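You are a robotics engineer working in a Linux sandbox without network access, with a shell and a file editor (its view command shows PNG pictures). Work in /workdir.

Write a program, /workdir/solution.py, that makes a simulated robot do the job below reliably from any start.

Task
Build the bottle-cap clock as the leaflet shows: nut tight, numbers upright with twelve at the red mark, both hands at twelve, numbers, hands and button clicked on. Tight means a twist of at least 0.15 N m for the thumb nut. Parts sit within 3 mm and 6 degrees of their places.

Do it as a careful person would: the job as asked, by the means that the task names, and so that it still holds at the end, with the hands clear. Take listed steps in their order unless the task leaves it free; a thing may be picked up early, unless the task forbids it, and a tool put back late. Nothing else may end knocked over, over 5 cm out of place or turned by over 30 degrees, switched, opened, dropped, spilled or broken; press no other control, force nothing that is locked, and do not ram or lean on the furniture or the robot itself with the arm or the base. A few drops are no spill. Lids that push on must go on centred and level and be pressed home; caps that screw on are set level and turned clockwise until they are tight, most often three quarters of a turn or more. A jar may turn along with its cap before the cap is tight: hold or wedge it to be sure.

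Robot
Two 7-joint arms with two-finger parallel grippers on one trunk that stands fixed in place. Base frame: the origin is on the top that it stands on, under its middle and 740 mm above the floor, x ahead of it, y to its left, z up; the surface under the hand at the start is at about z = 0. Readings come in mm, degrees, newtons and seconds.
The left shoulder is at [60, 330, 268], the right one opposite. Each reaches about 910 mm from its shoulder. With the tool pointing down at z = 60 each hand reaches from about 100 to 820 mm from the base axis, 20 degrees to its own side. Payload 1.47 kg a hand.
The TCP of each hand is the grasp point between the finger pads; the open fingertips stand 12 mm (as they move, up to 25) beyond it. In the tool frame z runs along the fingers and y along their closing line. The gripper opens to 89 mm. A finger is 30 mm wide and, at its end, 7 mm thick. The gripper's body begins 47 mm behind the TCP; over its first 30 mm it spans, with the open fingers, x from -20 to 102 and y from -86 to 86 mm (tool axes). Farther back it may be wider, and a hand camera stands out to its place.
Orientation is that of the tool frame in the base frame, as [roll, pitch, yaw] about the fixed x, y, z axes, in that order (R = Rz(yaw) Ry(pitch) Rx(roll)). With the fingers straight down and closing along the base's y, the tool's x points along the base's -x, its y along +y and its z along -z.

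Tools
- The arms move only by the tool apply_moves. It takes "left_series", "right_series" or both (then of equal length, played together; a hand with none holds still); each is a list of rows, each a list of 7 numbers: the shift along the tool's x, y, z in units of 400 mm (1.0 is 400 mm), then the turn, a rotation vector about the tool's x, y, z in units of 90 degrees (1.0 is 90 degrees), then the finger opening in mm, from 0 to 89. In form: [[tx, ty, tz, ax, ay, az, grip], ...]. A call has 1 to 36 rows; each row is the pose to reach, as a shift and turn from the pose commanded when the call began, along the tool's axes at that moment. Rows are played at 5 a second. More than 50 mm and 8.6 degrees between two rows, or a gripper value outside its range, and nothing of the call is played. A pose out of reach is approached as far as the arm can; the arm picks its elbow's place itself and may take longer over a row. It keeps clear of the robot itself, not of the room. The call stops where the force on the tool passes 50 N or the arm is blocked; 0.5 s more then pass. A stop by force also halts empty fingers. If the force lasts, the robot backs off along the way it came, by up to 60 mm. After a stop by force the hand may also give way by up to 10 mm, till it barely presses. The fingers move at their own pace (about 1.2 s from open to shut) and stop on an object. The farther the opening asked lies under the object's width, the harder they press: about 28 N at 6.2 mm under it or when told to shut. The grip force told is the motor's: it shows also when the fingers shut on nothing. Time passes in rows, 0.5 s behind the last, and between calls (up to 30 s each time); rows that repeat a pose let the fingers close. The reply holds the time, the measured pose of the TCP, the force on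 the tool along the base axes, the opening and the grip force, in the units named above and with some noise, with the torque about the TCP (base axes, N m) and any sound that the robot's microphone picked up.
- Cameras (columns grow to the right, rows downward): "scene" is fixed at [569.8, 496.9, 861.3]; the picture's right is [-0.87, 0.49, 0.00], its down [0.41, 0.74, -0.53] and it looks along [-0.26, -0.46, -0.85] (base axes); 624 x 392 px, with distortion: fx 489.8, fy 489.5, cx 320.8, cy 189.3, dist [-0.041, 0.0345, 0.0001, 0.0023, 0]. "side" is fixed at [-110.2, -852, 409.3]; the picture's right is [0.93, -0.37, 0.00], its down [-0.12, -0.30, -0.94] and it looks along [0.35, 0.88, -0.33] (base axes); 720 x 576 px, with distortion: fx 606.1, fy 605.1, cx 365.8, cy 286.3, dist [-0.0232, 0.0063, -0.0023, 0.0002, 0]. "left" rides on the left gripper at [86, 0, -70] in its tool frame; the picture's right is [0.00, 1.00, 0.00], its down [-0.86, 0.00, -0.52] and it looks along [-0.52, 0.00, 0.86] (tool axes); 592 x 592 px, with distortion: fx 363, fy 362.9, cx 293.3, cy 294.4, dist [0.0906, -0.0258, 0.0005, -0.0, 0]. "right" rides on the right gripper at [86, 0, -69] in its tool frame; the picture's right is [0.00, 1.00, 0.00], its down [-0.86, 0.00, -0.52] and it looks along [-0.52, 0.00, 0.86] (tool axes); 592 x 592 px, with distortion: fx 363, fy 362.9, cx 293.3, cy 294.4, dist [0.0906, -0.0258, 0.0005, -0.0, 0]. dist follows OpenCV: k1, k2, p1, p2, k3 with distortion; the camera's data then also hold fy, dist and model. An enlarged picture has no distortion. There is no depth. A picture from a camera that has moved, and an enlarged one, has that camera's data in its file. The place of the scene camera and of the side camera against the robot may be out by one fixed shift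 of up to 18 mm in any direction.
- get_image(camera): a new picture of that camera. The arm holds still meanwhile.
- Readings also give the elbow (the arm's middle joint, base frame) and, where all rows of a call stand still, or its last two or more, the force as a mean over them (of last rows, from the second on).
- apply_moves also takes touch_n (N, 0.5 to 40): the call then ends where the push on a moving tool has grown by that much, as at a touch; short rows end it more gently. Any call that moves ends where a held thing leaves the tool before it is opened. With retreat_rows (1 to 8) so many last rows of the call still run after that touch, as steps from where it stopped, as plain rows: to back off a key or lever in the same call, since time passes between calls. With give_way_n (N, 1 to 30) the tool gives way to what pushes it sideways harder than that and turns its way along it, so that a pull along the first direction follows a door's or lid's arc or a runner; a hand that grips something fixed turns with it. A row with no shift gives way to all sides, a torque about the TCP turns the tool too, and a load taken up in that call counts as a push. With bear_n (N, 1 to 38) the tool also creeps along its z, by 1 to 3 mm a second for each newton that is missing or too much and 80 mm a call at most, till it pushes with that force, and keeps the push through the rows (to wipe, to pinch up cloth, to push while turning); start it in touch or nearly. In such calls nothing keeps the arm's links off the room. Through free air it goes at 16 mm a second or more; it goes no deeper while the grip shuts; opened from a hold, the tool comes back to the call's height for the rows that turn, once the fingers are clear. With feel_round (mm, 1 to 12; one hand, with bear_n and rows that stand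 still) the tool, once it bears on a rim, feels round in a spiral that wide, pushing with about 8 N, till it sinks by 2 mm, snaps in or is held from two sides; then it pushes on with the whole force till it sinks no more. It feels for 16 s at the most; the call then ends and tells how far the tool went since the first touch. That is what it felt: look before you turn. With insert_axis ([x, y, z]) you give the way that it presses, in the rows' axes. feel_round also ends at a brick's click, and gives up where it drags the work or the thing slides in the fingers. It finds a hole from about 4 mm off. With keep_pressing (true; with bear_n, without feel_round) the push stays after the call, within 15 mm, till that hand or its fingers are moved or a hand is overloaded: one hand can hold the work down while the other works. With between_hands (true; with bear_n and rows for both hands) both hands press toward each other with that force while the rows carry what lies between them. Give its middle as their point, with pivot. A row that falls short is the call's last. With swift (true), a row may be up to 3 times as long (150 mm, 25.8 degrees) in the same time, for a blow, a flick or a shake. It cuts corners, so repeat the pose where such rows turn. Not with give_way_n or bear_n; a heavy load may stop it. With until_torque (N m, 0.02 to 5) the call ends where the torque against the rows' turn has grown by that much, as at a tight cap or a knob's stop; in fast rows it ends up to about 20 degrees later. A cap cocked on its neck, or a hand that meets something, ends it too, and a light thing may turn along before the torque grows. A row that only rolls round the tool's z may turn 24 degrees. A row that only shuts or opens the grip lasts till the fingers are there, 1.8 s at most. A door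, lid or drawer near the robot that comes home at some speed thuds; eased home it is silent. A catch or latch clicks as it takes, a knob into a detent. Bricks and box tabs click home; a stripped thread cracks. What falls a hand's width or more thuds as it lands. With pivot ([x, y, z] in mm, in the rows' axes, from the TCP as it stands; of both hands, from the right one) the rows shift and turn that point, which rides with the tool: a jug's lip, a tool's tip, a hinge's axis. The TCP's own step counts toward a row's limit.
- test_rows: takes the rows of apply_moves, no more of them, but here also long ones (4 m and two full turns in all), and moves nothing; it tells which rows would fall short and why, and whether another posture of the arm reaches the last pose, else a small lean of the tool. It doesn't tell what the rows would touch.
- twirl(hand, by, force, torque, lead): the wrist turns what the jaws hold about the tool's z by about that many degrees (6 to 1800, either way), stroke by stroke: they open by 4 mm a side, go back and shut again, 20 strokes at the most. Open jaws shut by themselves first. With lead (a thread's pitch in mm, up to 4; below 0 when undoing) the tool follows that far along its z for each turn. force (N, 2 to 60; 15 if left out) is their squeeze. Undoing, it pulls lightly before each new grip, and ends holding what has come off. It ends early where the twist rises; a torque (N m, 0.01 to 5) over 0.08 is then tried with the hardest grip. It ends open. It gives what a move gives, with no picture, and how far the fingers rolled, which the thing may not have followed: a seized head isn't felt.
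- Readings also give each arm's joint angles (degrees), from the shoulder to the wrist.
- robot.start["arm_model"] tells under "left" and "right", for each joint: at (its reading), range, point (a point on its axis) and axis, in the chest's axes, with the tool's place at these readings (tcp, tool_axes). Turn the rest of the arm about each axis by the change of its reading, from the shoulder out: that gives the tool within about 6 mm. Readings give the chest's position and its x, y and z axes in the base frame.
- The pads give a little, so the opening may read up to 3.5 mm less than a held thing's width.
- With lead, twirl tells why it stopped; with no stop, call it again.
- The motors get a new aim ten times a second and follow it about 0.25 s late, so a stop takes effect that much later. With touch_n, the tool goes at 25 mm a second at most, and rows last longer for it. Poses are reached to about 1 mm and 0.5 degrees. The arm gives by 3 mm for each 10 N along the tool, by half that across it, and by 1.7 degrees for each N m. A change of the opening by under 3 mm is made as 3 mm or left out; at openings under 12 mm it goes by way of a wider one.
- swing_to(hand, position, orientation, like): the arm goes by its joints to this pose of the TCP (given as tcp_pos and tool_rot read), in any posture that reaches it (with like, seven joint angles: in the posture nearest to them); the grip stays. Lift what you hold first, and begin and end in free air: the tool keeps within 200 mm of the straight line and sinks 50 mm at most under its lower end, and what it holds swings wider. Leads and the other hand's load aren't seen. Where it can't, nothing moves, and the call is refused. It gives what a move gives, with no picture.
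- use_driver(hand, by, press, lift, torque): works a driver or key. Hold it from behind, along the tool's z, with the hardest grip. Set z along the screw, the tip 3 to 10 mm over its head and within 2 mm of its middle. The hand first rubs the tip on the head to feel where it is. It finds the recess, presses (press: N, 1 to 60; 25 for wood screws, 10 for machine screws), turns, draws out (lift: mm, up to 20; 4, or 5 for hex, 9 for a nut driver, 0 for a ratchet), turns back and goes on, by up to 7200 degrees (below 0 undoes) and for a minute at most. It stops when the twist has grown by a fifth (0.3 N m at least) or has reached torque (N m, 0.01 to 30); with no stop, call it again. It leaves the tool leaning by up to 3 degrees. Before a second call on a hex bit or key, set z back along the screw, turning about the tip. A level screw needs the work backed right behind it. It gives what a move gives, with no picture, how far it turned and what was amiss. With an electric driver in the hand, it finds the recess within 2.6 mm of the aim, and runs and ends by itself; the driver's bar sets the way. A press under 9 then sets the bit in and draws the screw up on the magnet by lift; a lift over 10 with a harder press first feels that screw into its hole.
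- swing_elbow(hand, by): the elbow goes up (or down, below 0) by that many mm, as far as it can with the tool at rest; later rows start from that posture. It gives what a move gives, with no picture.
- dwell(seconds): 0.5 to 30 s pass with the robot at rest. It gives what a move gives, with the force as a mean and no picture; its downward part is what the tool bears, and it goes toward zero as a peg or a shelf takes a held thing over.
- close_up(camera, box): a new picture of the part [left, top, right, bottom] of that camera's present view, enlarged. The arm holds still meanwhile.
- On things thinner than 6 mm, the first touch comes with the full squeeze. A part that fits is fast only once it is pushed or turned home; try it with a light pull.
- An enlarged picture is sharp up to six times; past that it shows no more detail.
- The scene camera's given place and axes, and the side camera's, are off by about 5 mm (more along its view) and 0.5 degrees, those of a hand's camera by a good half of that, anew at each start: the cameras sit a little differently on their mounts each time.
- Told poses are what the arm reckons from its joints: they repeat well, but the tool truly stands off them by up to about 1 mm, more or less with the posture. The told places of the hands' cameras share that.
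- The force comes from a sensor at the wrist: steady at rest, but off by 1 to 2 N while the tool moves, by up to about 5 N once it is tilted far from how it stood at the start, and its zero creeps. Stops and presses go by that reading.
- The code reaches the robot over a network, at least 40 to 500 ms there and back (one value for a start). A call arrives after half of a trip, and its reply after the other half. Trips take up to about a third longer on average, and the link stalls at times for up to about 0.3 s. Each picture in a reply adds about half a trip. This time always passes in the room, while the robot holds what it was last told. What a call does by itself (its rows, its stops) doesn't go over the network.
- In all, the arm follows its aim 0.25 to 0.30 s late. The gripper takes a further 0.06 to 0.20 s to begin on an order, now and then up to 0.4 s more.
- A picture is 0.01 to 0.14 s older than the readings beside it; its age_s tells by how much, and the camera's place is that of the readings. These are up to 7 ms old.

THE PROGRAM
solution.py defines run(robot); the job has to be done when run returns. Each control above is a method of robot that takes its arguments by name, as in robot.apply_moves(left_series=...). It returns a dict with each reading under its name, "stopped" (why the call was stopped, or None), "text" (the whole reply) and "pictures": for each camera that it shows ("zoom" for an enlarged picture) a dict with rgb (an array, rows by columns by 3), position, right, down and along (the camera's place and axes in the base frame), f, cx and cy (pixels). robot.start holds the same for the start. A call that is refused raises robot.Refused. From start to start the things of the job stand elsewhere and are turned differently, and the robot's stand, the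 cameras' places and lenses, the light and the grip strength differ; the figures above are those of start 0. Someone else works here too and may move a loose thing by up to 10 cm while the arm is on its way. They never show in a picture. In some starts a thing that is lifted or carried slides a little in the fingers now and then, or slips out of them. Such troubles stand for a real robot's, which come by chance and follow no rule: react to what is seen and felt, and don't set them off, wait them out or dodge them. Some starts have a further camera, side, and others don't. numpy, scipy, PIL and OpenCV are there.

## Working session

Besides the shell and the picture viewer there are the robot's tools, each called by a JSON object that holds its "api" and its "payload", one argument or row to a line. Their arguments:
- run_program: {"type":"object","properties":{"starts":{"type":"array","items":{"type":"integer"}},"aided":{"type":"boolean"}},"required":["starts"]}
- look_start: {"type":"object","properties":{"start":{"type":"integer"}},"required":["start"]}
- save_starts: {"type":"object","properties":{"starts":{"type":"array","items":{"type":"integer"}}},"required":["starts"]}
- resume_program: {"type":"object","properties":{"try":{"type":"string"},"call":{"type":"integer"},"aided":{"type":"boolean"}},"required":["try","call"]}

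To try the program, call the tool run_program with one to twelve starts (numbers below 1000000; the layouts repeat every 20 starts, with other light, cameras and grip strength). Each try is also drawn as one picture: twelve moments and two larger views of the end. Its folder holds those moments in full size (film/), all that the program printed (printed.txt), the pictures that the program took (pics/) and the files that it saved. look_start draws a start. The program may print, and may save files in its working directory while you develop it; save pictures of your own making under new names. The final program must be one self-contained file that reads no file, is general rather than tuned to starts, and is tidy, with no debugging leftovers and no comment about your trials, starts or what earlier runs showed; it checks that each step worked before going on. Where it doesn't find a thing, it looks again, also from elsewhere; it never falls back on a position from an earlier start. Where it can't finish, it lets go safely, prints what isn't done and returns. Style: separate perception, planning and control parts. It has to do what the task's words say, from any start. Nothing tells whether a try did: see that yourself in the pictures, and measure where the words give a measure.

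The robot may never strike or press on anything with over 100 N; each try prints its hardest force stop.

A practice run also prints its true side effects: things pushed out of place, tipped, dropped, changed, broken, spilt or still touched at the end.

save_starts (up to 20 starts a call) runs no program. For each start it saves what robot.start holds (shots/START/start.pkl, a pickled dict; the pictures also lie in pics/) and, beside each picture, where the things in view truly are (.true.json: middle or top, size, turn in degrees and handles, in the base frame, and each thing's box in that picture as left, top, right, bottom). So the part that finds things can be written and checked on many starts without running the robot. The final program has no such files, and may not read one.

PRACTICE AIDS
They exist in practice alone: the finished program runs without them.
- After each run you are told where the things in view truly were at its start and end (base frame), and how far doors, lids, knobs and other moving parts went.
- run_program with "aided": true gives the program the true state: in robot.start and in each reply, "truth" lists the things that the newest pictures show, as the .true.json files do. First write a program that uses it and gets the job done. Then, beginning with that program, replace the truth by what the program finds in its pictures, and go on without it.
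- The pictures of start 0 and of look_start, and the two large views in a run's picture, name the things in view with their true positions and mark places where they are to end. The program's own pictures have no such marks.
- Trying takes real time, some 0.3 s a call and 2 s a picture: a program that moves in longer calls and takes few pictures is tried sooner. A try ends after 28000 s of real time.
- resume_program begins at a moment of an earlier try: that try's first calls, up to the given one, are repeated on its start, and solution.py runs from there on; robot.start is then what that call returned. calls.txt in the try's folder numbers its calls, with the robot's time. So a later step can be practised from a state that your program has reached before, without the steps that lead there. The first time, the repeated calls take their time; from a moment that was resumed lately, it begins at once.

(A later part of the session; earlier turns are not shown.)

```bash
cd /workdir && cat src/p0_*.py src/p1_*.py
```

```text
"""Builds the bottle-cap clock in the order of its leaflet.

The file has five parts: geometry, the shapes of the kit, perception, planning
and control; the job at the end ties them together. Lengths are in mm, angles
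in degrees, forces in N. A pose is a 4 x 4 matrix in the base frame. In a
part's own frame z is up, the origin lies in the middle of its underside and x
points to twelve o'clock.
"""
import functools
import heapq
import itertools
import math
import re
from dataclasses import dataclass, field

import cv2
import numpy as np
from scipy import ndimage
from scipy.spatial import ConvexHull
from scipy.spatial.transform import Rotation


class Trouble(Exception):
    """A step did not work out; the message says what was seen or felt."""


class Missing(Trouble):
    """Trying again would not help."""


# ---------------------------------------------------------------------------
# Geometry
# ---------------------------------------------------------------------------

UP = np.array([0.0, 0.0, 1.0])


def frame(position=(0, 0, 0), rotation=np.eye(3)):
    pose = np.eye(4)
    pose[:3, :3] = rotation
    pose[:3, 3] = position
    return pose


def shift(x=0.0, y=0.0, z=0.0):
    return frame((x, y, z))


def turn(x=0.0, y=0.0, z=0.0):
    """The pose that turns by the rotation vector (x, y, z)."""
    return frame(rotation=cv2.Rodrigues(np.radians([x, y, z], dtype=float))[0])


def motion(six):
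    """The pose with the shift six[:3] and the rotation vector six[3:]."""
    return shift(*six[:3]) @ turn(*six[3:])


def six_of(pose):
    return np.r_[pose[:3, 3], Rotation.from_matrix(pose[:3, :3]).as_rotvec(degrees=True)]


def inverse(pose):
    return frame(-pose[:3, :3].T @ pose[:3, 3], pose[:3, :3].T)


def carry(pose, points):
    return np.asarray(points, float) @ pose[:3, :3].T + pose[:3, 3]


def place_of(pose):
    return pose[:3, 3].copy()


def yaw_of(pose):
    return math.degrees(math.atan2(pose[1, 0], pose[0, 0]))


def tilt_of(pose):
    return math.degrees(math.acos(np.clip(pose[2, 2], -1, 1)))


def level(pose):
    """The upright pose with the same place and heading."""
    return frame(place_of(pose)) @ turn(z=yaw_of(pose))


def wrap(angle, period=360.0):
    return (angle + period / 2) % period - period / 2


def length(vector):
    return float(np.linalg.norm(vector))


def unit(vectors):
    return vectors / np.maximum(np.linalg.norm(vectors, axis=-1, keepdims=True), 1e-9)


def bearing(vector):
    return math.degrees(math.atan2(vector[1], vector[0]))


def heading(angle):
    return np.array([math.cos(math.radians(angle)), math.sin(math.radians(angle)), 0.0])


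def gap_between(one, other):
    """Distance and angle between two poses."""
    six = six_of(inverse(one) @ other)
    return length(six[:3]), length(six[3:])


def axes_from(z_axis, x_hint):
    """The rotation with this z axis whose x axis is nearest to the hint."""
    z_axis = unit(np.asarray(z_axis, float))
    y_axis = np.cross(z_axis, x_hint)
    if length(y_axis) < 1e-6:
        y_axis = np.cross(z_axis, np.roll(z_axis, 1) * (1, -1, 0.5))
    y_axis = unit(y_axis)
    return np.c_[np.cross(y_axis, z_axis), y_axis, z_axis]


def pointing_down(position, yaw, lean=0.0):
    """A tool pose, fingers down, camera toward yaw; a lean lifts the camera's side."""
    return frame(position) @ turn(z=yaw) @ turn(x=180) @ turn(y=lean)


class Solid:
    """A convex body, given by its corners."""

    def __init__(self, corners):
        self.corners = np.asarray(corners, float)
        self.hull = ConvexHull(self.corners)
        self.planes = np.unique(np.round(self.hull.equations, 5), axis=0)
        self.low, self.high = self.corners.min(axis=0), self.corners.max(axis=0)

    def moved(self, pose):
        return Solid(carry(pose, self.corners))

    def distance(self, points):
        """At most the distance of each point from the body; below 0 inside it."""
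        return (points @ self.planes[:, :3].T + self.planes[:, 3]).max(axis=-1)

    def hides(self, points, eye, skin=0.05):
        """Which points are behind or inside the body, seen from the eye."""
        start = points @ self.planes[:, :3].T + self.planes[:, 3] + skin
        slope = (self.planes[:, :3] @ eye + self.planes[:, 3] + skin) - start
        crossing = -start / np.where(np.abs(slope) < 1e-9, 1e-9, slope)
        enters = np.where(slope <= -1e-9, crossing, 0).max(axis=1)
        leaves = np.where(slope > -1e-9, crossing, 1).min(axis=1)
        return np.maximum(enters, 0) < np.minimum(leaves, 1)

    def skin(self, step):
        """Points all over the surface, about step apart."""
        points = []
        for a, b, c in self.corners[self.hull.simplices]:
            count = math.ceil(2 * max(length(b - a), length(c - a), length(c - b)) / step)
            u, v = np.array([(i, j) for i in range(count + 1) for j in range(count + 1 - i)]).T / count
            points.append(a + np.outer(u, b - a) + np.outer(v, c - a))
        points = np.vstack(points)
        points = points[np.argsort(-np.linalg.norm(points - points.mean(axis=0), axis=1))]
        return points[np.unique(np.floor(points / step), axis=0, return_index=True)[1]]

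    def edge_points(self, step):
        """Rows of point, direction and the normals of the two faces that meet there."""
        normals, rows = self.hull.equations[:, :3], []
        for face, others in enumerate(self.hull.neighbors):
            for corner, other in enumerate(others):
                if other > face and normals[face] @ normals[other] < 0.99999:
                    a, b = self.corners[np.delete(self.hull.simplices[face], corner)]
                    rows += line_points(a, b, step, normals[face], normals[other])
        return rows


def line_points(a, b, step, normal, other_normal):
    count = max(1, round(length(b - a) / step))
    return [np.r_[a + (b - a) * (k + 0.5) / count, unit(b - a), normal, other_normal]
            for k in range(count)]


def circle(radius, z=0.0, count=48, centre=(0, 0)):
    angles = np.arange(count) * 2 * math.pi / count
    return np.c_[centre[0] + radius * np.cos(angles), centre[1] + radius * np.sin(angles),
                 np.full(count, float(z))]


def box(x_range, y_range, z_range):
    return Solid(list(itertools.product(x_range, y_range, z_range)))


def turned_body(profile, count=48, centre=(0, 0)):
    """A body of revolution about z, from (radius, z) pairs."""
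    return Solid(np.vstack([circle(radius, z, count, centre) for radius, z in profile]))


def prism(outline, z_range):
    return Solid([(x, y, z) for x, y in outline for z in z_range])


class Shape:
    """What a camera can see of a thing: the edges of its solids and flat marks.

    A mark is a closed outline with the normal of its face; lines are drawn
    as a thin dark stroke rather than as the border between two colours. The
    true edges lie within play of these.
    """

    def __init__(self, solids, marks=(), lines=(), step=1.0, play=0.3):
        self.solids, self.play = list(solids), play
        rows = [row for solid in solids for row in solid.edge_points(step)]
        counts = [len(rows)]
        for group in (marks, lines):
            for outline, normal in group:
                for a, b in zip(outline, np.roll(outline, -1, axis=0)):
                    rows += line_points(a, b, step, normal, normal)
            counts.append(len(rows))
        self.points, self.directions, self.normal_a, self.normal_b = np.hsplit(np.array(rows), 4)
        index = np.arange(len(rows))
        self.sharp = (index >= counts[0]) | (np.sum(self.normal_a * self.normal_b, axis=1) < 0.8)
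        self.stroke = index >= counts[1]

    def visible(self, eye):
        """Indices of the edge points in sight, and which of them are on an outline."""
        sight = unit(eye - self.points)
        facing_a = np.sum(sight * self.normal_a, axis=1)
        facing_b = np.sum(sight * self.normal_b, axis=1)
        outline = (facing_a > 0) != (facing_b > 0)
        index = np.flatnonzero(outline | (self.sharp & (np.minimum(facing_a, facing_b) > 0.15)))
        for solid in self.solids:
            index = index[~solid.hides(self.points[index], eye)]
        return index, outline[index]


# ---------------------------------------------------------------------------
# The shapes of the kit and of the hand
# ---------------------------------------------------------------------------

CRADLE_FLOOR, CRADLE_SEAT = 12.0, 28.0
DIAL_FACE, PEG_TOP, PEG_CIRCLE = 5.0, 14.0, 82.0
RISER_TOP, STRIP_TOP, TRAY_TOP = 35.0, 10.0, 12.0
CAP_TOP, LABEL_RADIUS = 6.7, 10.8

# The outlines of the digits on the caps: right and up in tenths of a mm.
DIGITS = {
    "0": "-1,72 -19,68 -27,63 -34,55 -42,35 -44,2 -41,-26 -32,-45 -27,-51 -17,-56 -6,-59 4,-59 20,-54 28,-48 33,-40 "
         "38,-29 42,-15 43,18 39,39 36,48 30,58 18,68 / -4,52 3,52 11,47 15,39 18,23 18,-11 15,-27 10,-36 1,-40 -8,-38 "
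         "-14,-32 -18,-21 -19,-7 -19,20 -17,39 -13,46 -9,50",
    "1": "-8,69 -39,48 -39,30 -12,47 -9,46 -9,-37 -11,-38 -39,-38 -40,-55 -37,-57 45,-57 44,-38 17,-38 16,-37 16,68",
    "2": "-26,64 -32,59 -39,50 -43,39 -43,34 -20,33 -17,41 -13,47 -7,49 1,49 6,48 12,44 15,37 15,30 8,18 -22,-9 "
         "-38,-27 -45,-39 -45,-56 41,-57 41,-37 -15,-36 -11,-28 24,2 34,14 39,29 39,40 36,51 27,62 12,68 -10,69",
    "3": "-9,69 -20,67 -31,61 -40,51 -45,37 -21,34 -17,44 -13,48 -5,51 5,49 11,44 14,38 14,30 12,25 4,19 -15,16 -15,-2 "
         "3,-3 11,-7 17,-15 16,-27 13,-31 8,-35 -7,-37 -17,-32 -23,-20 -46,-22 -47,-24 -41,-39 -30,-50 -15,-56 5,-57 "
         "16,-55 27,-50 34,-44 39,-36 41,-26 41,-17 39,-8 29,2 14,8 26,13 33,20 38,30 38,41 36,49 32,56 23,64 9,69",
    "4": "5,69 -48,-11 -49,-29 -48,-31 7,-31 9,-33 9,-56 31,-57 33,-31 47,-31 49,-30 49,-13 33,-12 32,-11 32,68 / 8,44 "
         "8,-11 -27,-12 -28,-10",
    "5": "-38,69 -42,0 -19,0 -8,7 5,7 9,5 15,0 18,-7 19,-17 17,-25 14,-30 4,-37 -7,-37 -13,-35 -18,-31 -22,-23 -45,-24 "
         "-43,-35 -39,-42 -33,-48 -19,-55 -9,-57 4,-57 19,-53 27,-49 34,-42 41,-30 43,-19 43,-8 41,3 37,11 32,18 27,22 "
         "16,26 -2,27 -17,21 -16,50 -14,51 36,51 36,68",
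    "6": "0,69 -11,68 -20,64 -28,59 -34,51 -39,41 -43,27 -44,-6 -40,-27 -31,-43 -24,-50 -16,-54 -5,-57 6,-57 15,-55 "
         "24,-51 33,-43 40,-28 41,-9 39,1 35,9 29,16 22,21 11,23 -3,23 -11,19 -19,12 -21,13 -20,27 -17,37 -13,43 -6,49 "
         "-2,51 6,50 12,45 17,38 38,42 33,54 25,63 13,68 / -3,6 4,5 11,1 15,-4 17,-11 17,-21 14,-30 10,-35 3,-38 "
         "-4,-38 -11,-34 -16,-27 -19,-18 -19,-9 -15,-1 -10,4",
    "7": "-43,69 -43,49 18,48 -3,15 -14,-5 -21,-24 -24,-39 -25,-56 -1,-57 3,-29 10,-8 22,17 42,49 42,68",
    "8": "-16,68 -26,64 -32,60 -38,54 -42,44 -42,33 -39,23 -32,15 -22,9 -34,3 -41,-5 -45,-16 -44,-31 -38,-43 -27,-52 "
         "-9,-57 12,-56 23,-53 30,-48 36,-42 41,-33 43,-17 38,-4 31,3 19,9 29,15 37,24 39,33 39,43 33,56 27,62 21,65 "
         "5,69 / -11,-1 -5,1 4,0 10,-2 15,-7 17,-14 17,-25 15,-32 11,-37 3,-40 -5,-40 -13,-37 -17,-33 -20,-25 -20,-12 "
         "-16,-5 / -9,51 4,52 12,46 15,39 15,31 13,24 9,20 3,18 -6,18 -11,20 -15,24 -17,29 -17,41 -15,47",
    "9": "-9,69 -27,63 -34,58 -40,50 -45,33 -43,12 -38,2 -33,-4 -28,-8 -18,-12 -1,-12 8,-8 17,-1 17,-10 15,-23 10,-31 "
         "5,-36 -1,-38 -7,-38 -13,-36 -17,-32 -21,-25 -39,-27 -42,-29 -37,-42 -29,-51 -16,-56 1,-57 9,-55 19,-51 "
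         "27,-44 32,-37 37,-25 40,-12 41,21 36,45 26,59 19,65 11,68 / -5,51 1,50 8,47 14,39 16,31 16,21 13,13 7,7 -1,5 "
         "-8,6 -13,9 -18,16 -20,23 -20,33 -17,43 -11,49",
}


@dataclass
class Patch:
    """Points of a thing, all at one height, that show a paint; with a weight below 0, that don't."""
    paint: str
    z: float
    points: np.ndarray
    weight: float = 1.0


@dataclass(eq=False)
class Thing:
    """Something on the table.

    The pattern is how a large thing looks from above, and the front is what
    tells its four quarter turns apart. Posts stand on it, mostly out of sight.
    """
    name: str
    shape: Shape
    pattern: tuple = ()
    front: tuple = ()
    posts: tuple = ()

    @property
    def corners(self):
        return np.vstack([solid.corners for solid in self.shape.solids])

    @property
    def middle(self):
        return (self.corners.min(axis=0) + self.corners.max(axis=0)) / 2

    @property
    def size(self):
        return float(np.ptp(self.corners, axis=0).max())


@dataclass(eq=False)
class Grip:
    """A way to hold a part.

    Each hold is a frame on the part whose y axis is a line along which the
    fingers can close; they then stand width apart and may touch the part
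    between the two heights of the band. A makeshift grip has a cost.
    """
    width: float
    band: tuple
    holds: list
    cost: float = 0.0


@dataclass(eq=False)
class Part(Thing):
    """A thing that the robot handles, by the first of its grips where it can.

    After a turn by period about z it looks the same. The first of its solids,
    as many as painted says, have its paint. Let go at a tilt under topple, it
    falls upright. A thin part is taken with the fingertips up to graze mm
    lower than is clear, or until they touch. A cap also has a number and a label.
    """
    paint: str = ""
    grips: tuple = ()
    period: float = 360.0
    painted: int = 1
    topple: float = 35.0
    graze: float = 0.0
    number: int = 0
    label: Shape = None

    @property
    def width(self):
        return self.grips[0].width

    def turned_over(self, pose):
        """The pose with the part's main body in the same place, but upside down."""
        middle = frame(self.shape.solids[0].corners.mean(axis=0))
        return pose @ middle @ turn(x=180) @ inverse(middle)


def turns(step, first=0.0):
    return [turn(z=angle) for angle in np.arange(first, 360, step)]


def peg_place(hour):
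    return PEG_CIRCLE * heading(-30 * hour)


def area(half_x, half_y, centres=((0, 0),), step=4.0):
    """Points that fill a rectangle about each of the centres."""
    xs, ys = (np.linspace(-half, half, round(2 * half / step) + 1) for half in (half_x, half_y))
    return np.array([(centre[0] + x, centre[1] + y) for centre in centres for x in xs for y in ys])


def border(half_x, half_y):
    """Points in a narrow band just outside a rectangle."""
    points = area(half_x + 12, half_y + 12)
    return points[np.any(np.abs(points) > (half_x + 2, half_y + 2), axis=1)]


def cradle_shape():
    solids = [box((-118, 118), (-118, 118), (0, CRADLE_FLOOR)), box((-34.4, -29.2), (-34.4, 34.4), (12, 16.6))]
    for side in (1, -1):
        solids += [box((-29.2, 34.4), (side * 29.2, side * 34.4), (12, 16.6)),
                   box((29.2, 34.4), (side * 13.3, side * 29.2), (12, 16.6))]
        for end in (1, -1):
            solids += [box((end * 80.3, end * 115.6), (side * 80.3, side * 115.6), (12, CRADLE_SEAT)),
                       box((end * 80.3, end * 115.6), (side * 106.3, side * 115.6), (CRADLE_SEAT, 31.2)),
                       box((end * 106.3, end * 115.6), (side * 80.3, side * 106.3), (CRADLE_SEAT, 31.2))]
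    screws = [(circle(4.05, 12.2, 16, centre), UP) for centre in itertools.product((-55, 55), (-100, 100))]
    return Shape(solids, screws, step=3)


def dial_shape():
    pegs = [turned_body([(12.9, DIAL_FACE), (12.9, 12.4), (11.4, PEG_TOP)], 24, peg[:2]) for peg in PEGS]
    return Shape([box((-105, 105), (-105, 105), (0, DIAL_FACE))] + pegs,
                 marks=[(circle(4.75, DIAL_FACE, 16), UP), (RED_MARK, UP)],
                 lines=[(circle(62.9, DIAL_FACE, 96), UP)], step=4)


def shaft_solids():
    return [turned_body([(4.0, 16), (4.0, 33.5), (3.0, 35)], 24), turned_body([(2.8, 35), (2.8, 44.3), (2.0, 45.3)], 24),
            turned_body([(1.75, 45.3), (1.75, 56.6), (1.0, 58)], 24)]


def bored(solids, radius, height, step=1.0):
    """The shape of solids with a hole along z through them."""
    return Shape(solids, [(circle(radius, height, 24), UP), (circle(radius, 0, 24), -UP)], step=step)


def hand_shape(reach, root, belly, bore):
    blade = [(6.5, root), (0.7 * reach, belly), (reach, 0), (0.7 * reach, -belly), (6.5, -root)]
    return bored([turned_body([(7.5, 0), (7.5, 9)], 24), prism(blade, (0.2, 1.4))], bore, 9)


def number_outlines(number):
    """The printed number as closed outlines in the cap's frame."""
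    scale, middles = (1.004, [(0, 0)]) if number < 10 else (0.79, [(-4.13, 0.15), (3.97, 0.15)])
    outlines = [np.array([pair.split(",") for pair in outline.split()], float) * scale / 10 + middle
                for digit, middle in zip(str(number), middles) for outline in DIGITS[digit].split("/")]
    if number in (6, 9):
        outlines.append(np.array([(-3.5, -8.5), (3.5, -8.5), (3.5, -7.2), (-3.5, -7.2)]))
    return [np.c_[outline[:, 1], -outline[:, 0], np.full(len(outline), CAP_TOP)] for outline in outlines]


def cap_part(number):
    marks = number_outlines(number) + [circle(LABEL_RADIUS, CAP_TOP)]
    return Part(f"cap {number}", Shape([turned_body([(15.7, 0), (13.6, 5.2), (12.4, CAP_TOP)], 24)]),
                paint=("red", "yellow", "teal")[number % 3], grips=[Grip(31.4, (0, 4.5), turns(15))],
                topple=62, graze=1.0, number=number, label=Shape([], [(mark, UP) for mark in marks]))


PEGS = [peg_place(hour) for hour in range(12)]
RED_MARK = np.array([(63.0, 0, DIAL_FACE), (44.1, 9.4, DIAL_FACE), (44.1, -9.4, DIAL_FACE)])
TRAY_PLACES = [np.array([x, y, 23.0]) for x in (-52, 0, 52) for y in (-78, -26, 26, 78)]

CRADLE = Thing("cradle", cradle_shape(), (
    Patch("wood", 12, area(112, 112)), Patch("wood", 12, border(118, 118), -1),
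    Patch("orange", 28, area(12, 12, list(itertools.product((-98, 98), repeat=2))), 0.5),
    Patch("orange", 12, area(12, 12, ((98, 0), (-98, 0), (0, 98), (0, -98))), -0.5)),
    (Patch("orange", 16.6, area(0, 8, [(-31.8, 0)])), Patch("orange", 14, area(0, 8, [(31.8, 0)]), -1)))
STRIP = Thing("strip", Shape([box((-120, 120), (-50, 50), (0, STRIP_TOP))], step=3), (
    Patch("wood", STRIP_TOP, area(116, 46)), Patch("wood", STRIP_TOP, border(120, 50), -1)))
TRAY = Thing("tray", Shape([box((-80, 80), (-104, 104), (0, TRAY_TOP))], step=3), (
    Patch("wood", 30, area(6, 6, TRAY_PLACES), -1), Patch("wood", TRAY_TOP, area(76, 100), 1),
    Patch("wood", TRAY_TOP, border(80, 104), -1)),
    posts=tuple(turned_body([(11, TRAY_TOP), (11, 27), (10, 28)], 24, place[:2]) for place in TRAY_PLACES))
POSTS = Shape([*TRAY.shape.solids, *TRAY.posts], step=1.5)
SHAFT = Shape(shaft_solids())
HANGER = Shape([box((27.8, 51.8), (-9.7, 9.7), (0, 2))], play=0.6)
RISER = turned_body([(100, 0), (100, RISER_TOP)], 16)

DIAL = Part("board", dial_shape(), (
    Patch("pale", DIAL_FACE, area(100, 100)), Patch("pale", DIAL_FACE, border(105, 105), -0.7),
    Patch("wood", PEG_TOP, area(6, 6, PEGS))),
    (Patch("red", DIAL_FACE, area(4, 4, [(49, 0)])),),
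    grips=[Grip(25.8, (DIAL_FACE, 12.4), [frame(peg) @ turn(z=side + bearing(peg)) for peg in PEGS for side in (90, -90)])])
MOVEMENT = Part("movement", Shape([box((-27.8, 27.8), (-27.8, 27.8), (0, 15.8)), *HANGER.solids, *SHAFT.solids],
                                  step=1.5, play=0.6),
                paint="black", grips=[Grip(56, (5.5, 16), turns(90)), Grip(8, (22, 33), turns(15), 2.0)])
WASHER = Part("washer", bored([turned_body([(12, 0), (12, 1.6)])], 4.4, 1.6),
              paint="steel", grips=[Grip(24, (0, 1.6), turns(15))], period=30, graze=2.0)
NUT = Part("nut", bored([turned_body([(11.5, 0), (11.5, 9)], 12)], 4.3, 9),
           paint="yellow", grips=[Grip(22.2, (0, 9), turns(30, 15))], period=30, topple=55)
CAPS = [cap_part(number) for number in (12, 3, 6, 9, 1, 4, 7, 10, 2, 5, 8, 11)]
HOUR_HAND = Part("hour hand", hand_shape(46, 3.05, 6.0, 2.9),
                 paint="black", grips=[Grip(15, (0, 9), turns(15))], painted=2)
MINUTE_HAND = Part("minute hand", hand_shape(64, 3.0, 3.9, 1.85),
                   paint="blue", grips=[Grip(15, (0, 9), turns(15))], painted=2)
BUTTON = Part("button", Shape([turned_body([(6.5, 0), (6.5, 9), (3.5, 11.5)], 24)], [(circle(1.85, 0, 24), -UP)]),
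              paint="red", grips=[Grip(13, (0, 9), turns(15))], period=30)
HANDS = (HOUR_HAND, MINUTE_HAND)


@dataclass
class Seat:
    """Where a part ends, as the height of its underside above that of the cradle or the board.

    It begins to enter mouth mm higher, and can be let go from slack mm higher
    on. The fingers bring it no lower than drop mm above its seat, and with a
    push of so many N at most.
    """
    height: float
    mouth: float
    slack: float
    drop: float = 0.0
    push: float = 3.5


SEATS = {MOVEMENT: Seat(CRADLE_FLOOR, 5, 2.4), DIAL: Seat(CRADLE_SEAT, 42, 2), WASHER: Seat(DIAL_FACE, 37, 14, 4),
         NUT: Seat(6.6, 35.5, 7.5), HOUR_HAND: Seat(18.4, 24, 8.4, push=6), MINUTE_HAND: Seat(28.6, 13.7, 9.7, push=6),
         BUTTON: Seat(38, 4.5, 2.5), **{cap: Seat(9.2, 5, 2.5) for cap in CAPS}}

PAD_HALF_WIDTH = 15.0


def fingertip(opening):
    """How far the fingertips stand beyond the TCP; they swing on links of 55 mm."""
    return math.sqrt(55 ** 2 - (opening / 2 - 9) ** 2) - 29.75


def finger_solids(opening, tip=None):
    tip = fingertip(opening) if tip is None else tip
    solids = []
    for side in (1, -1):
        sections = [((-16, 16), (0, 7), (0, 42))], [((-9, 9), (3, 13), (9,)), ((-13, 13), (3, 36), (52, 70))]
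        for group in sections:
            solids.append(Solid([(x, side * (opening / 2 + y), tip - z)
                                 for section in group for x, y, z in itertools.product(*section)]))
    return solids


def body_solids(opening):
    span = max(55, opening / 2 + 42)
    return [box((-20, 20), (-span, span), (-77, -47)), box((20, 102), (-35, 35), (-100, -47)),
            box((-55, 45), (-52, 52), (-150, -77)), turned_body([(45, -280), (45, -150)], 12)]
```

```bash
cd /workdir && cat src/p2_*.py
```

```text
# ---------------------------------------------------------------------------
# Perception: pictures, colours and the fitting of shapes to edges
# ---------------------------------------------------------------------------

TABLE_TINT = np.array([-0.23, -0.19])
HOUSING_SLOPE = 0.72  # Below this slope of its rays a camera may see its own gripper.

# For each paint: log(red / green), log(blue / green), brightness and, where it
# matters, the sum of both logs; each as the corners of a trapezoid of membership.
ANY = (-1e4, -1e3, 1e3, 1e4)
PAINTS = {
    "table": ((-0.6, -0.45, -0.16, -0.08), (-0.7, -0.5, -0.05, 0.05), ANY),
    "wood": ((0.04, 0.10, 0.45, 0.6), (-0.85, -0.7, -0.18, -0.1), ANY),
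    "orange": ((0.19, 0.27, 0.5, 0.65), (-0.85, -0.7, -0.3, -0.2), ANY),
    "pale": ((-0.14, -0.08, 0.06, 0.12), (-0.3, -0.22, 0.15, 0.25), (70, 100, 300, 301)),
    "black": ((-0.19, -0.12, 0.14, 0.24), (-0.3, -0.14, 0.2, 0.3), (-2, -1, 80, 110)),
    "steel": ((-0.16, -0.1, 0.05, 0.1), (-0.16, -0.08, 0.3, 0.4), (35, 55, 300, 301)),
    "red": ((0.45, 0.7, 9, 10), (-0.6, -0.4, 0.3, 0.4), ANY),
    "blue": ((-10, -9, -0.15, -0.02), (0.1, 0.3, 9, 10), ANY),
    "yellow": ((-0.14, -0.04, 0.5, 0.7), ANY, ANY, (-10, -9, -0.42, -0.3)),
    "label": ((-0.12, -0.06, 0.07, 0.12), (-0.28, -0.2, 0.2, 0.3)),
    "teal": ((-10, -9, -0.6, -0.42), (-0.5, -0.4, 0.05, 0.15), ANY),
}


def log_tint(rgb):
    logs = np.log(rgb + 4)
    return logs[..., [0, 2]] - logs[..., 1:2]


@dataclass
class Lens:
    """What has been learnt about one hand's camera."""
    offset: np.ndarray = field(default_factory=lambda: np.eye(4))
    cast: np.ndarray = field(default_factory=lambda: np.zeros(2))

    def learn_cast(self, view):
        tint = log_tint(view.smooth)[(view.paint("table") > 0.5) & view.clear]
        if len(tint) > 5000:
            self.cast = np.median(tint, axis=0) - TABLE_TINT


class View:
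    """An undistorted picture of a hand's camera, and the fingers that stand in it."""

    def __init__(self, picture, lens, tool, fingers):
        self.rgb = picture["rgb"].astype(np.float32)
        self.smooth = cv2.GaussianBlur(self.rgb, (0, 0), 1.0)
        self.focal, self.centre = picture["f"], np.array([picture["cx"], picture["cy"]])
        self.told = told_pose(picture)
        self.lens, self.tool, self.fingers = lens, tool, fingers
        self.size = np.array(self.rgb.shape[1::-1])
        self.clear = ~self.cover(fingers, tool, grow=6)
        self.clear[max(0, round(self.centre[1] + HOUSING_SLOPE * self.focal)):] = False
        self._paints = {}

    @property
    def pose(self):
        return self.told @ self.lens.offset

    def pixels_of(self, in_camera):
        return in_camera[..., :2] / np.maximum(in_camera[..., 2:], 1.0) * self.focal + self.centre

    def project(self, points):
        return self.pixels_of(carry(inverse(self.pose), points))

    def rays(self, pixels):
        flat = (np.asarray(pixels, float) - self.centre) / self.focal
        return unit(np.concatenate([flat, np.ones_like(flat[..., :1])], axis=-1)) @ self.pose[:3, :3].T

    def at_height(self, pixels, z):
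        eye, rays = place_of(self.pose), self.rays(pixels)
        return eye + rays * (z - eye[2]) / rays[..., 2:]

    def scale(self, point):
        """Pixels for each mm at this point."""
        return self.focal / max(carry(inverse(self.pose), point)[2], 1.0)

    def contains(self, pixels, border=0):
        return np.all((pixels >= border) & (pixels <= self.size - 1 - border), axis=-1)

    def cover(self, solids, pose=np.eye(4), grow=0):
        """The pixels that these solids take up."""
        mask = np.zeros(self.size[::-1], np.uint8)
        for solid in solids:
            pixels = np.clip(self.project(carry(pose, solid.corners)), -3e4, 3e4)
            outline = cv2.convexHull(np.round(pixels).astype(np.int32))
            cv2.fillConvexPoly(mask, outline, 1)
            if grow:
                cv2.polylines(mask, [outline], True, 1, 2 * int(grow))
        return mask > 0

    def paint(self, name):
        """How well each pixel matches a paint, from 0 to 1; glare washes out both a tint and the camera's cast."""
        if name not in self._paints:
            glare = np.interp(self.smooth[..., :2].min(axis=2, keepdims=True), (235, 250), (0, 1))
            tint = (log_tint(self.smooth) - self.lens.cast * (1 - glare)) * (1 + 0.9 * glare)
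            channels = tint[..., 0], tint[..., 1], self.smooth[..., 1], tint.sum(axis=2)
            fits = [np.interp(channel, corners, (0, 1, 1, 0))
                    for channel, corners in zip(channels, PAINTS[name])]
            self._paints[name] = np.prod(fits, axis=0).astype(np.float32)
        return self._paints[name]


def told_pose(picture):
    axes = np.c_[picture["right"], picture["down"], picture["along"]]
    return frame(picture["position"], Rotation.from_matrix(axes).as_matrix())


def sample(image, pixels, outside=0.0):
    """Bilinear values of an image at a two-dimensional array of pixels."""
    pixels = np.clip(pixels, -1e4, 1e4).astype(np.float32)
    return cv2.remap(image, pixels[..., 0], pixels[..., 1], cv2.INTER_LINEAR,
                     borderMode=cv2.BORDER_CONSTANT, borderValue=outside)


@dataclass
class Edges:
    """Edge points of a shape in one view, and where the picture has them."""
    view: View
    points: np.ndarray
    normals: np.ndarray
    targets: np.ndarray
    weights: np.ndarray
    scale: float

    def misses(self, to_camera):
        """How far each point lies off its edge, in mm."""
        pixels = self.view.pixels_of(carry(to_camera, self.points))
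        return np.sum((pixels - self.targets) * self.normals, axis=1) / self.scale


def edges_in_sight(view, shape, pose, others, outline_only):
    """The shape's edge points that the view can show, with their pixels and outward normals."""
    eye = place_of(view.pose)
    index, outline = shape.visible(carry(inverse(pose), eye))
    if outline_only:
        index = index[outline]
    for solids, where in ((view.fingers, view.tool), (others, np.eye(4))):
        for solid in solids:
            points = carry(inverse(where) @ pose, shape.points[index])
            index = index[~solid.hides(points, carry(inverse(where), eye), skin=0.0)]
    index = index[view.contains(view.project(carry(pose, shape.points[index])), border=4)]
    points = shape.points[index]
    pixels = view.project(carry(pose, points))
    along = unit(view.project(carry(pose, points + 0.1 * shape.directions[index])) - pixels)
    normals = along[:, ::-1] * (1, -1)
    outside = points + 0.1 * (shape.normal_a[index] + shape.normal_b[index])
    outward = np.sum((view.project(carry(pose, outside)) - pixels) * normals, axis=1)
    return index, pixels, normals * np.where(outward < 0, -1, 1)[:, None]


def match_edges(view, shape, pose, reach, paint=None, others=()):
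    """Looks for each edge point within reach (mm) of where the pose puts it.

    With a paint only the outline counts, and only where that paint ends.
    """
    index, pixels, normals = edges_in_sight(view, shape, pose, others, paint is not None)
    scale = view.scale(place_of(pose))
    if len(index) == 0:
        return Edges(view, np.zeros((0, 3)), normals, pixels, np.zeros(0), scale)
    span = max(reach * scale, 2.5)
    steps = np.arange(-math.ceil(span) - 3, math.ceil(span) + 4)
    across = pixels[:, None] + steps[None, :, None] * normals[:, None]
    along = (normals[:, ::-1] * (1, -1))[:, None]
    colours = np.mean([sample(view.smooth, across + k * along) for k in (-1.5, 0, 1.5)], axis=0)
    sharpness = np.linalg.norm(np.gradient(colours, axis=1), axis=2)
    if paint is None:
        logs = np.log(colours + 20)
        cues = np.dstack([0.5 * logs[..., 1], logs[..., 0] - logs[..., 1], logs[..., 2] - logs[..., 1]])
        strength = np.linalg.norm(np.gradient(cues, axis=1), axis=2) / 0.03
        dip = np.maximum(np.gradient(np.gradient(colours[..., 1], axis=1), axis=1), 0)
        stroke = shape.stroke[index]
        strength[stroke], sharpness[stroke] = dip[stroke] / 3, dip[stroke]
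    else:
        member = np.mean([sample(view.paint(paint), across + k * along) for k in (-1.5, 0, 1.5)], axis=0)
        strength = np.maximum(-ndimage.gaussian_filter1d(member, 1.5, axis=1, order=1), 0) / 0.08
    strength *= view.contains(across, border=2)
    peaks = (strength >= np.roll(strength, 1, axis=1)) & (strength >= np.roll(strength, -1, axis=1))
    merit = np.sqrt(strength) * peaks * np.exp(-(steps / span) ** 2) * (np.abs(steps) <= span)
    best = np.clip(merit.argmax(axis=1), 3, len(steps) - 4)
    rows = np.arange(len(index))
    weights = np.clip(strength[rows, best] - 0.2, 0, 1) * (merit.max(axis=1) > 0)
    near = best[:, None] + np.arange(-2, 3)
    best = near[rows, sharpness[rows[:, None], near].argmax(axis=1)]
    before, peak, after = (sharpness[rows, best + k] for k in (-1, 0, 1))
    fraction = np.clip(0.5 * (after - before) / np.maximum(2 * peak - before - after, 1e-6), -0.5, 0.5)
    targets = pixels + (steps[best] + fraction)[:, None] * normals
    return Edges(view, shape.points[index], normals, targets, weights, scale)


def adjust(matches, to_camera, values, spread, tolerance):
    """Robust least squares of the edge misses; spread is each value's prior, 0 to hold it."""
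    free = np.flatnonzero(spread)
    values = values.copy()
    trust = np.concatenate([m.weights * 25 / max(m.weights.sum(), 25) for m in matches]) / 0.1 ** 2

    def misses(trial):
        return np.concatenate([m.misses(to_camera(trial, m.view)) for m in matches])

    for _ in range(4):
        now = misses(values)
        slopes = np.array([(misses(values + 1e-3 * np.eye(len(values))[k]) - now) / 1e-3 for k in free])
        weighted = slopes * trust / (1 + (now / tolerance) ** 2) ** 2
        prior = 1 / spread[free] ** 2
        values[free] -= np.linalg.solve(weighted @ slopes.T + np.diag(prior),
                                        weighted @ now + prior * values[free])
    return values


def agreement(views, shape, pose, paint=None, others=()):
    """The share of the shape's edges that the views show in their place."""
    found = total = 0
    for view in views:
        edges = match_edges(view, shape, pose, 2 * shape.play, paint, others)
        close = np.abs(edges.misses(inverse(view.pose) @ pose)) < max(shape.play, 1.5 / edges.scale)
        found += np.sum(close & (edges.weights > 0.1))
        total += len(close)
    return found / max(total, 12)


def fit(views, shape, guess, spread, reaches, paint=None, others=(), start=None):
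    """The pose near the guess at which the shape's edges meet those of the views."""
    spread = np.array(spread, float)
    values = np.zeros(6) if start is None else six_of(inverse(guess) @ start)
    for reach in reaches:
        matches = [match_edges(view, shape, guess @ motion(values), reach, paint, others) for view in views]
        values = adjust(matches, lambda trial, view: inverse(view.pose) @ guess @ motion(trial),
                        values, spread, max(0.5 * reach, 1.0 / matches[0].scale))
    return guess @ motion(values)


def calibrate(views, shape, guess, own_poses, others):
    """Fits the views' lens and the pose of a shape that each view shows at its own pose; returns the pose."""
    lens = views[0].lens
    spread = np.array([8, 8, 0, 0.2, 0.2, 3, 4, 4, 4, 0.5, 0.5, 0.5])
    values = np.r_[np.zeros(6), six_of(lens.offset)]

    def to_camera(trial, view):
        return inverse(view.told @ motion(trial[6:])) @ guess @ motion(trial[:6])

    matches = [match_edges(view, shape, pose, 0.6, None, others) for view, pose in zip(views, own_poses)]
    for tolerance in (10, 3, 1, 0.5):
        values = adjust(matches, to_camera, values, spread, tolerance)
    lens.offset = motion(values[6:])
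    return guess @ motion(values[:6])
```

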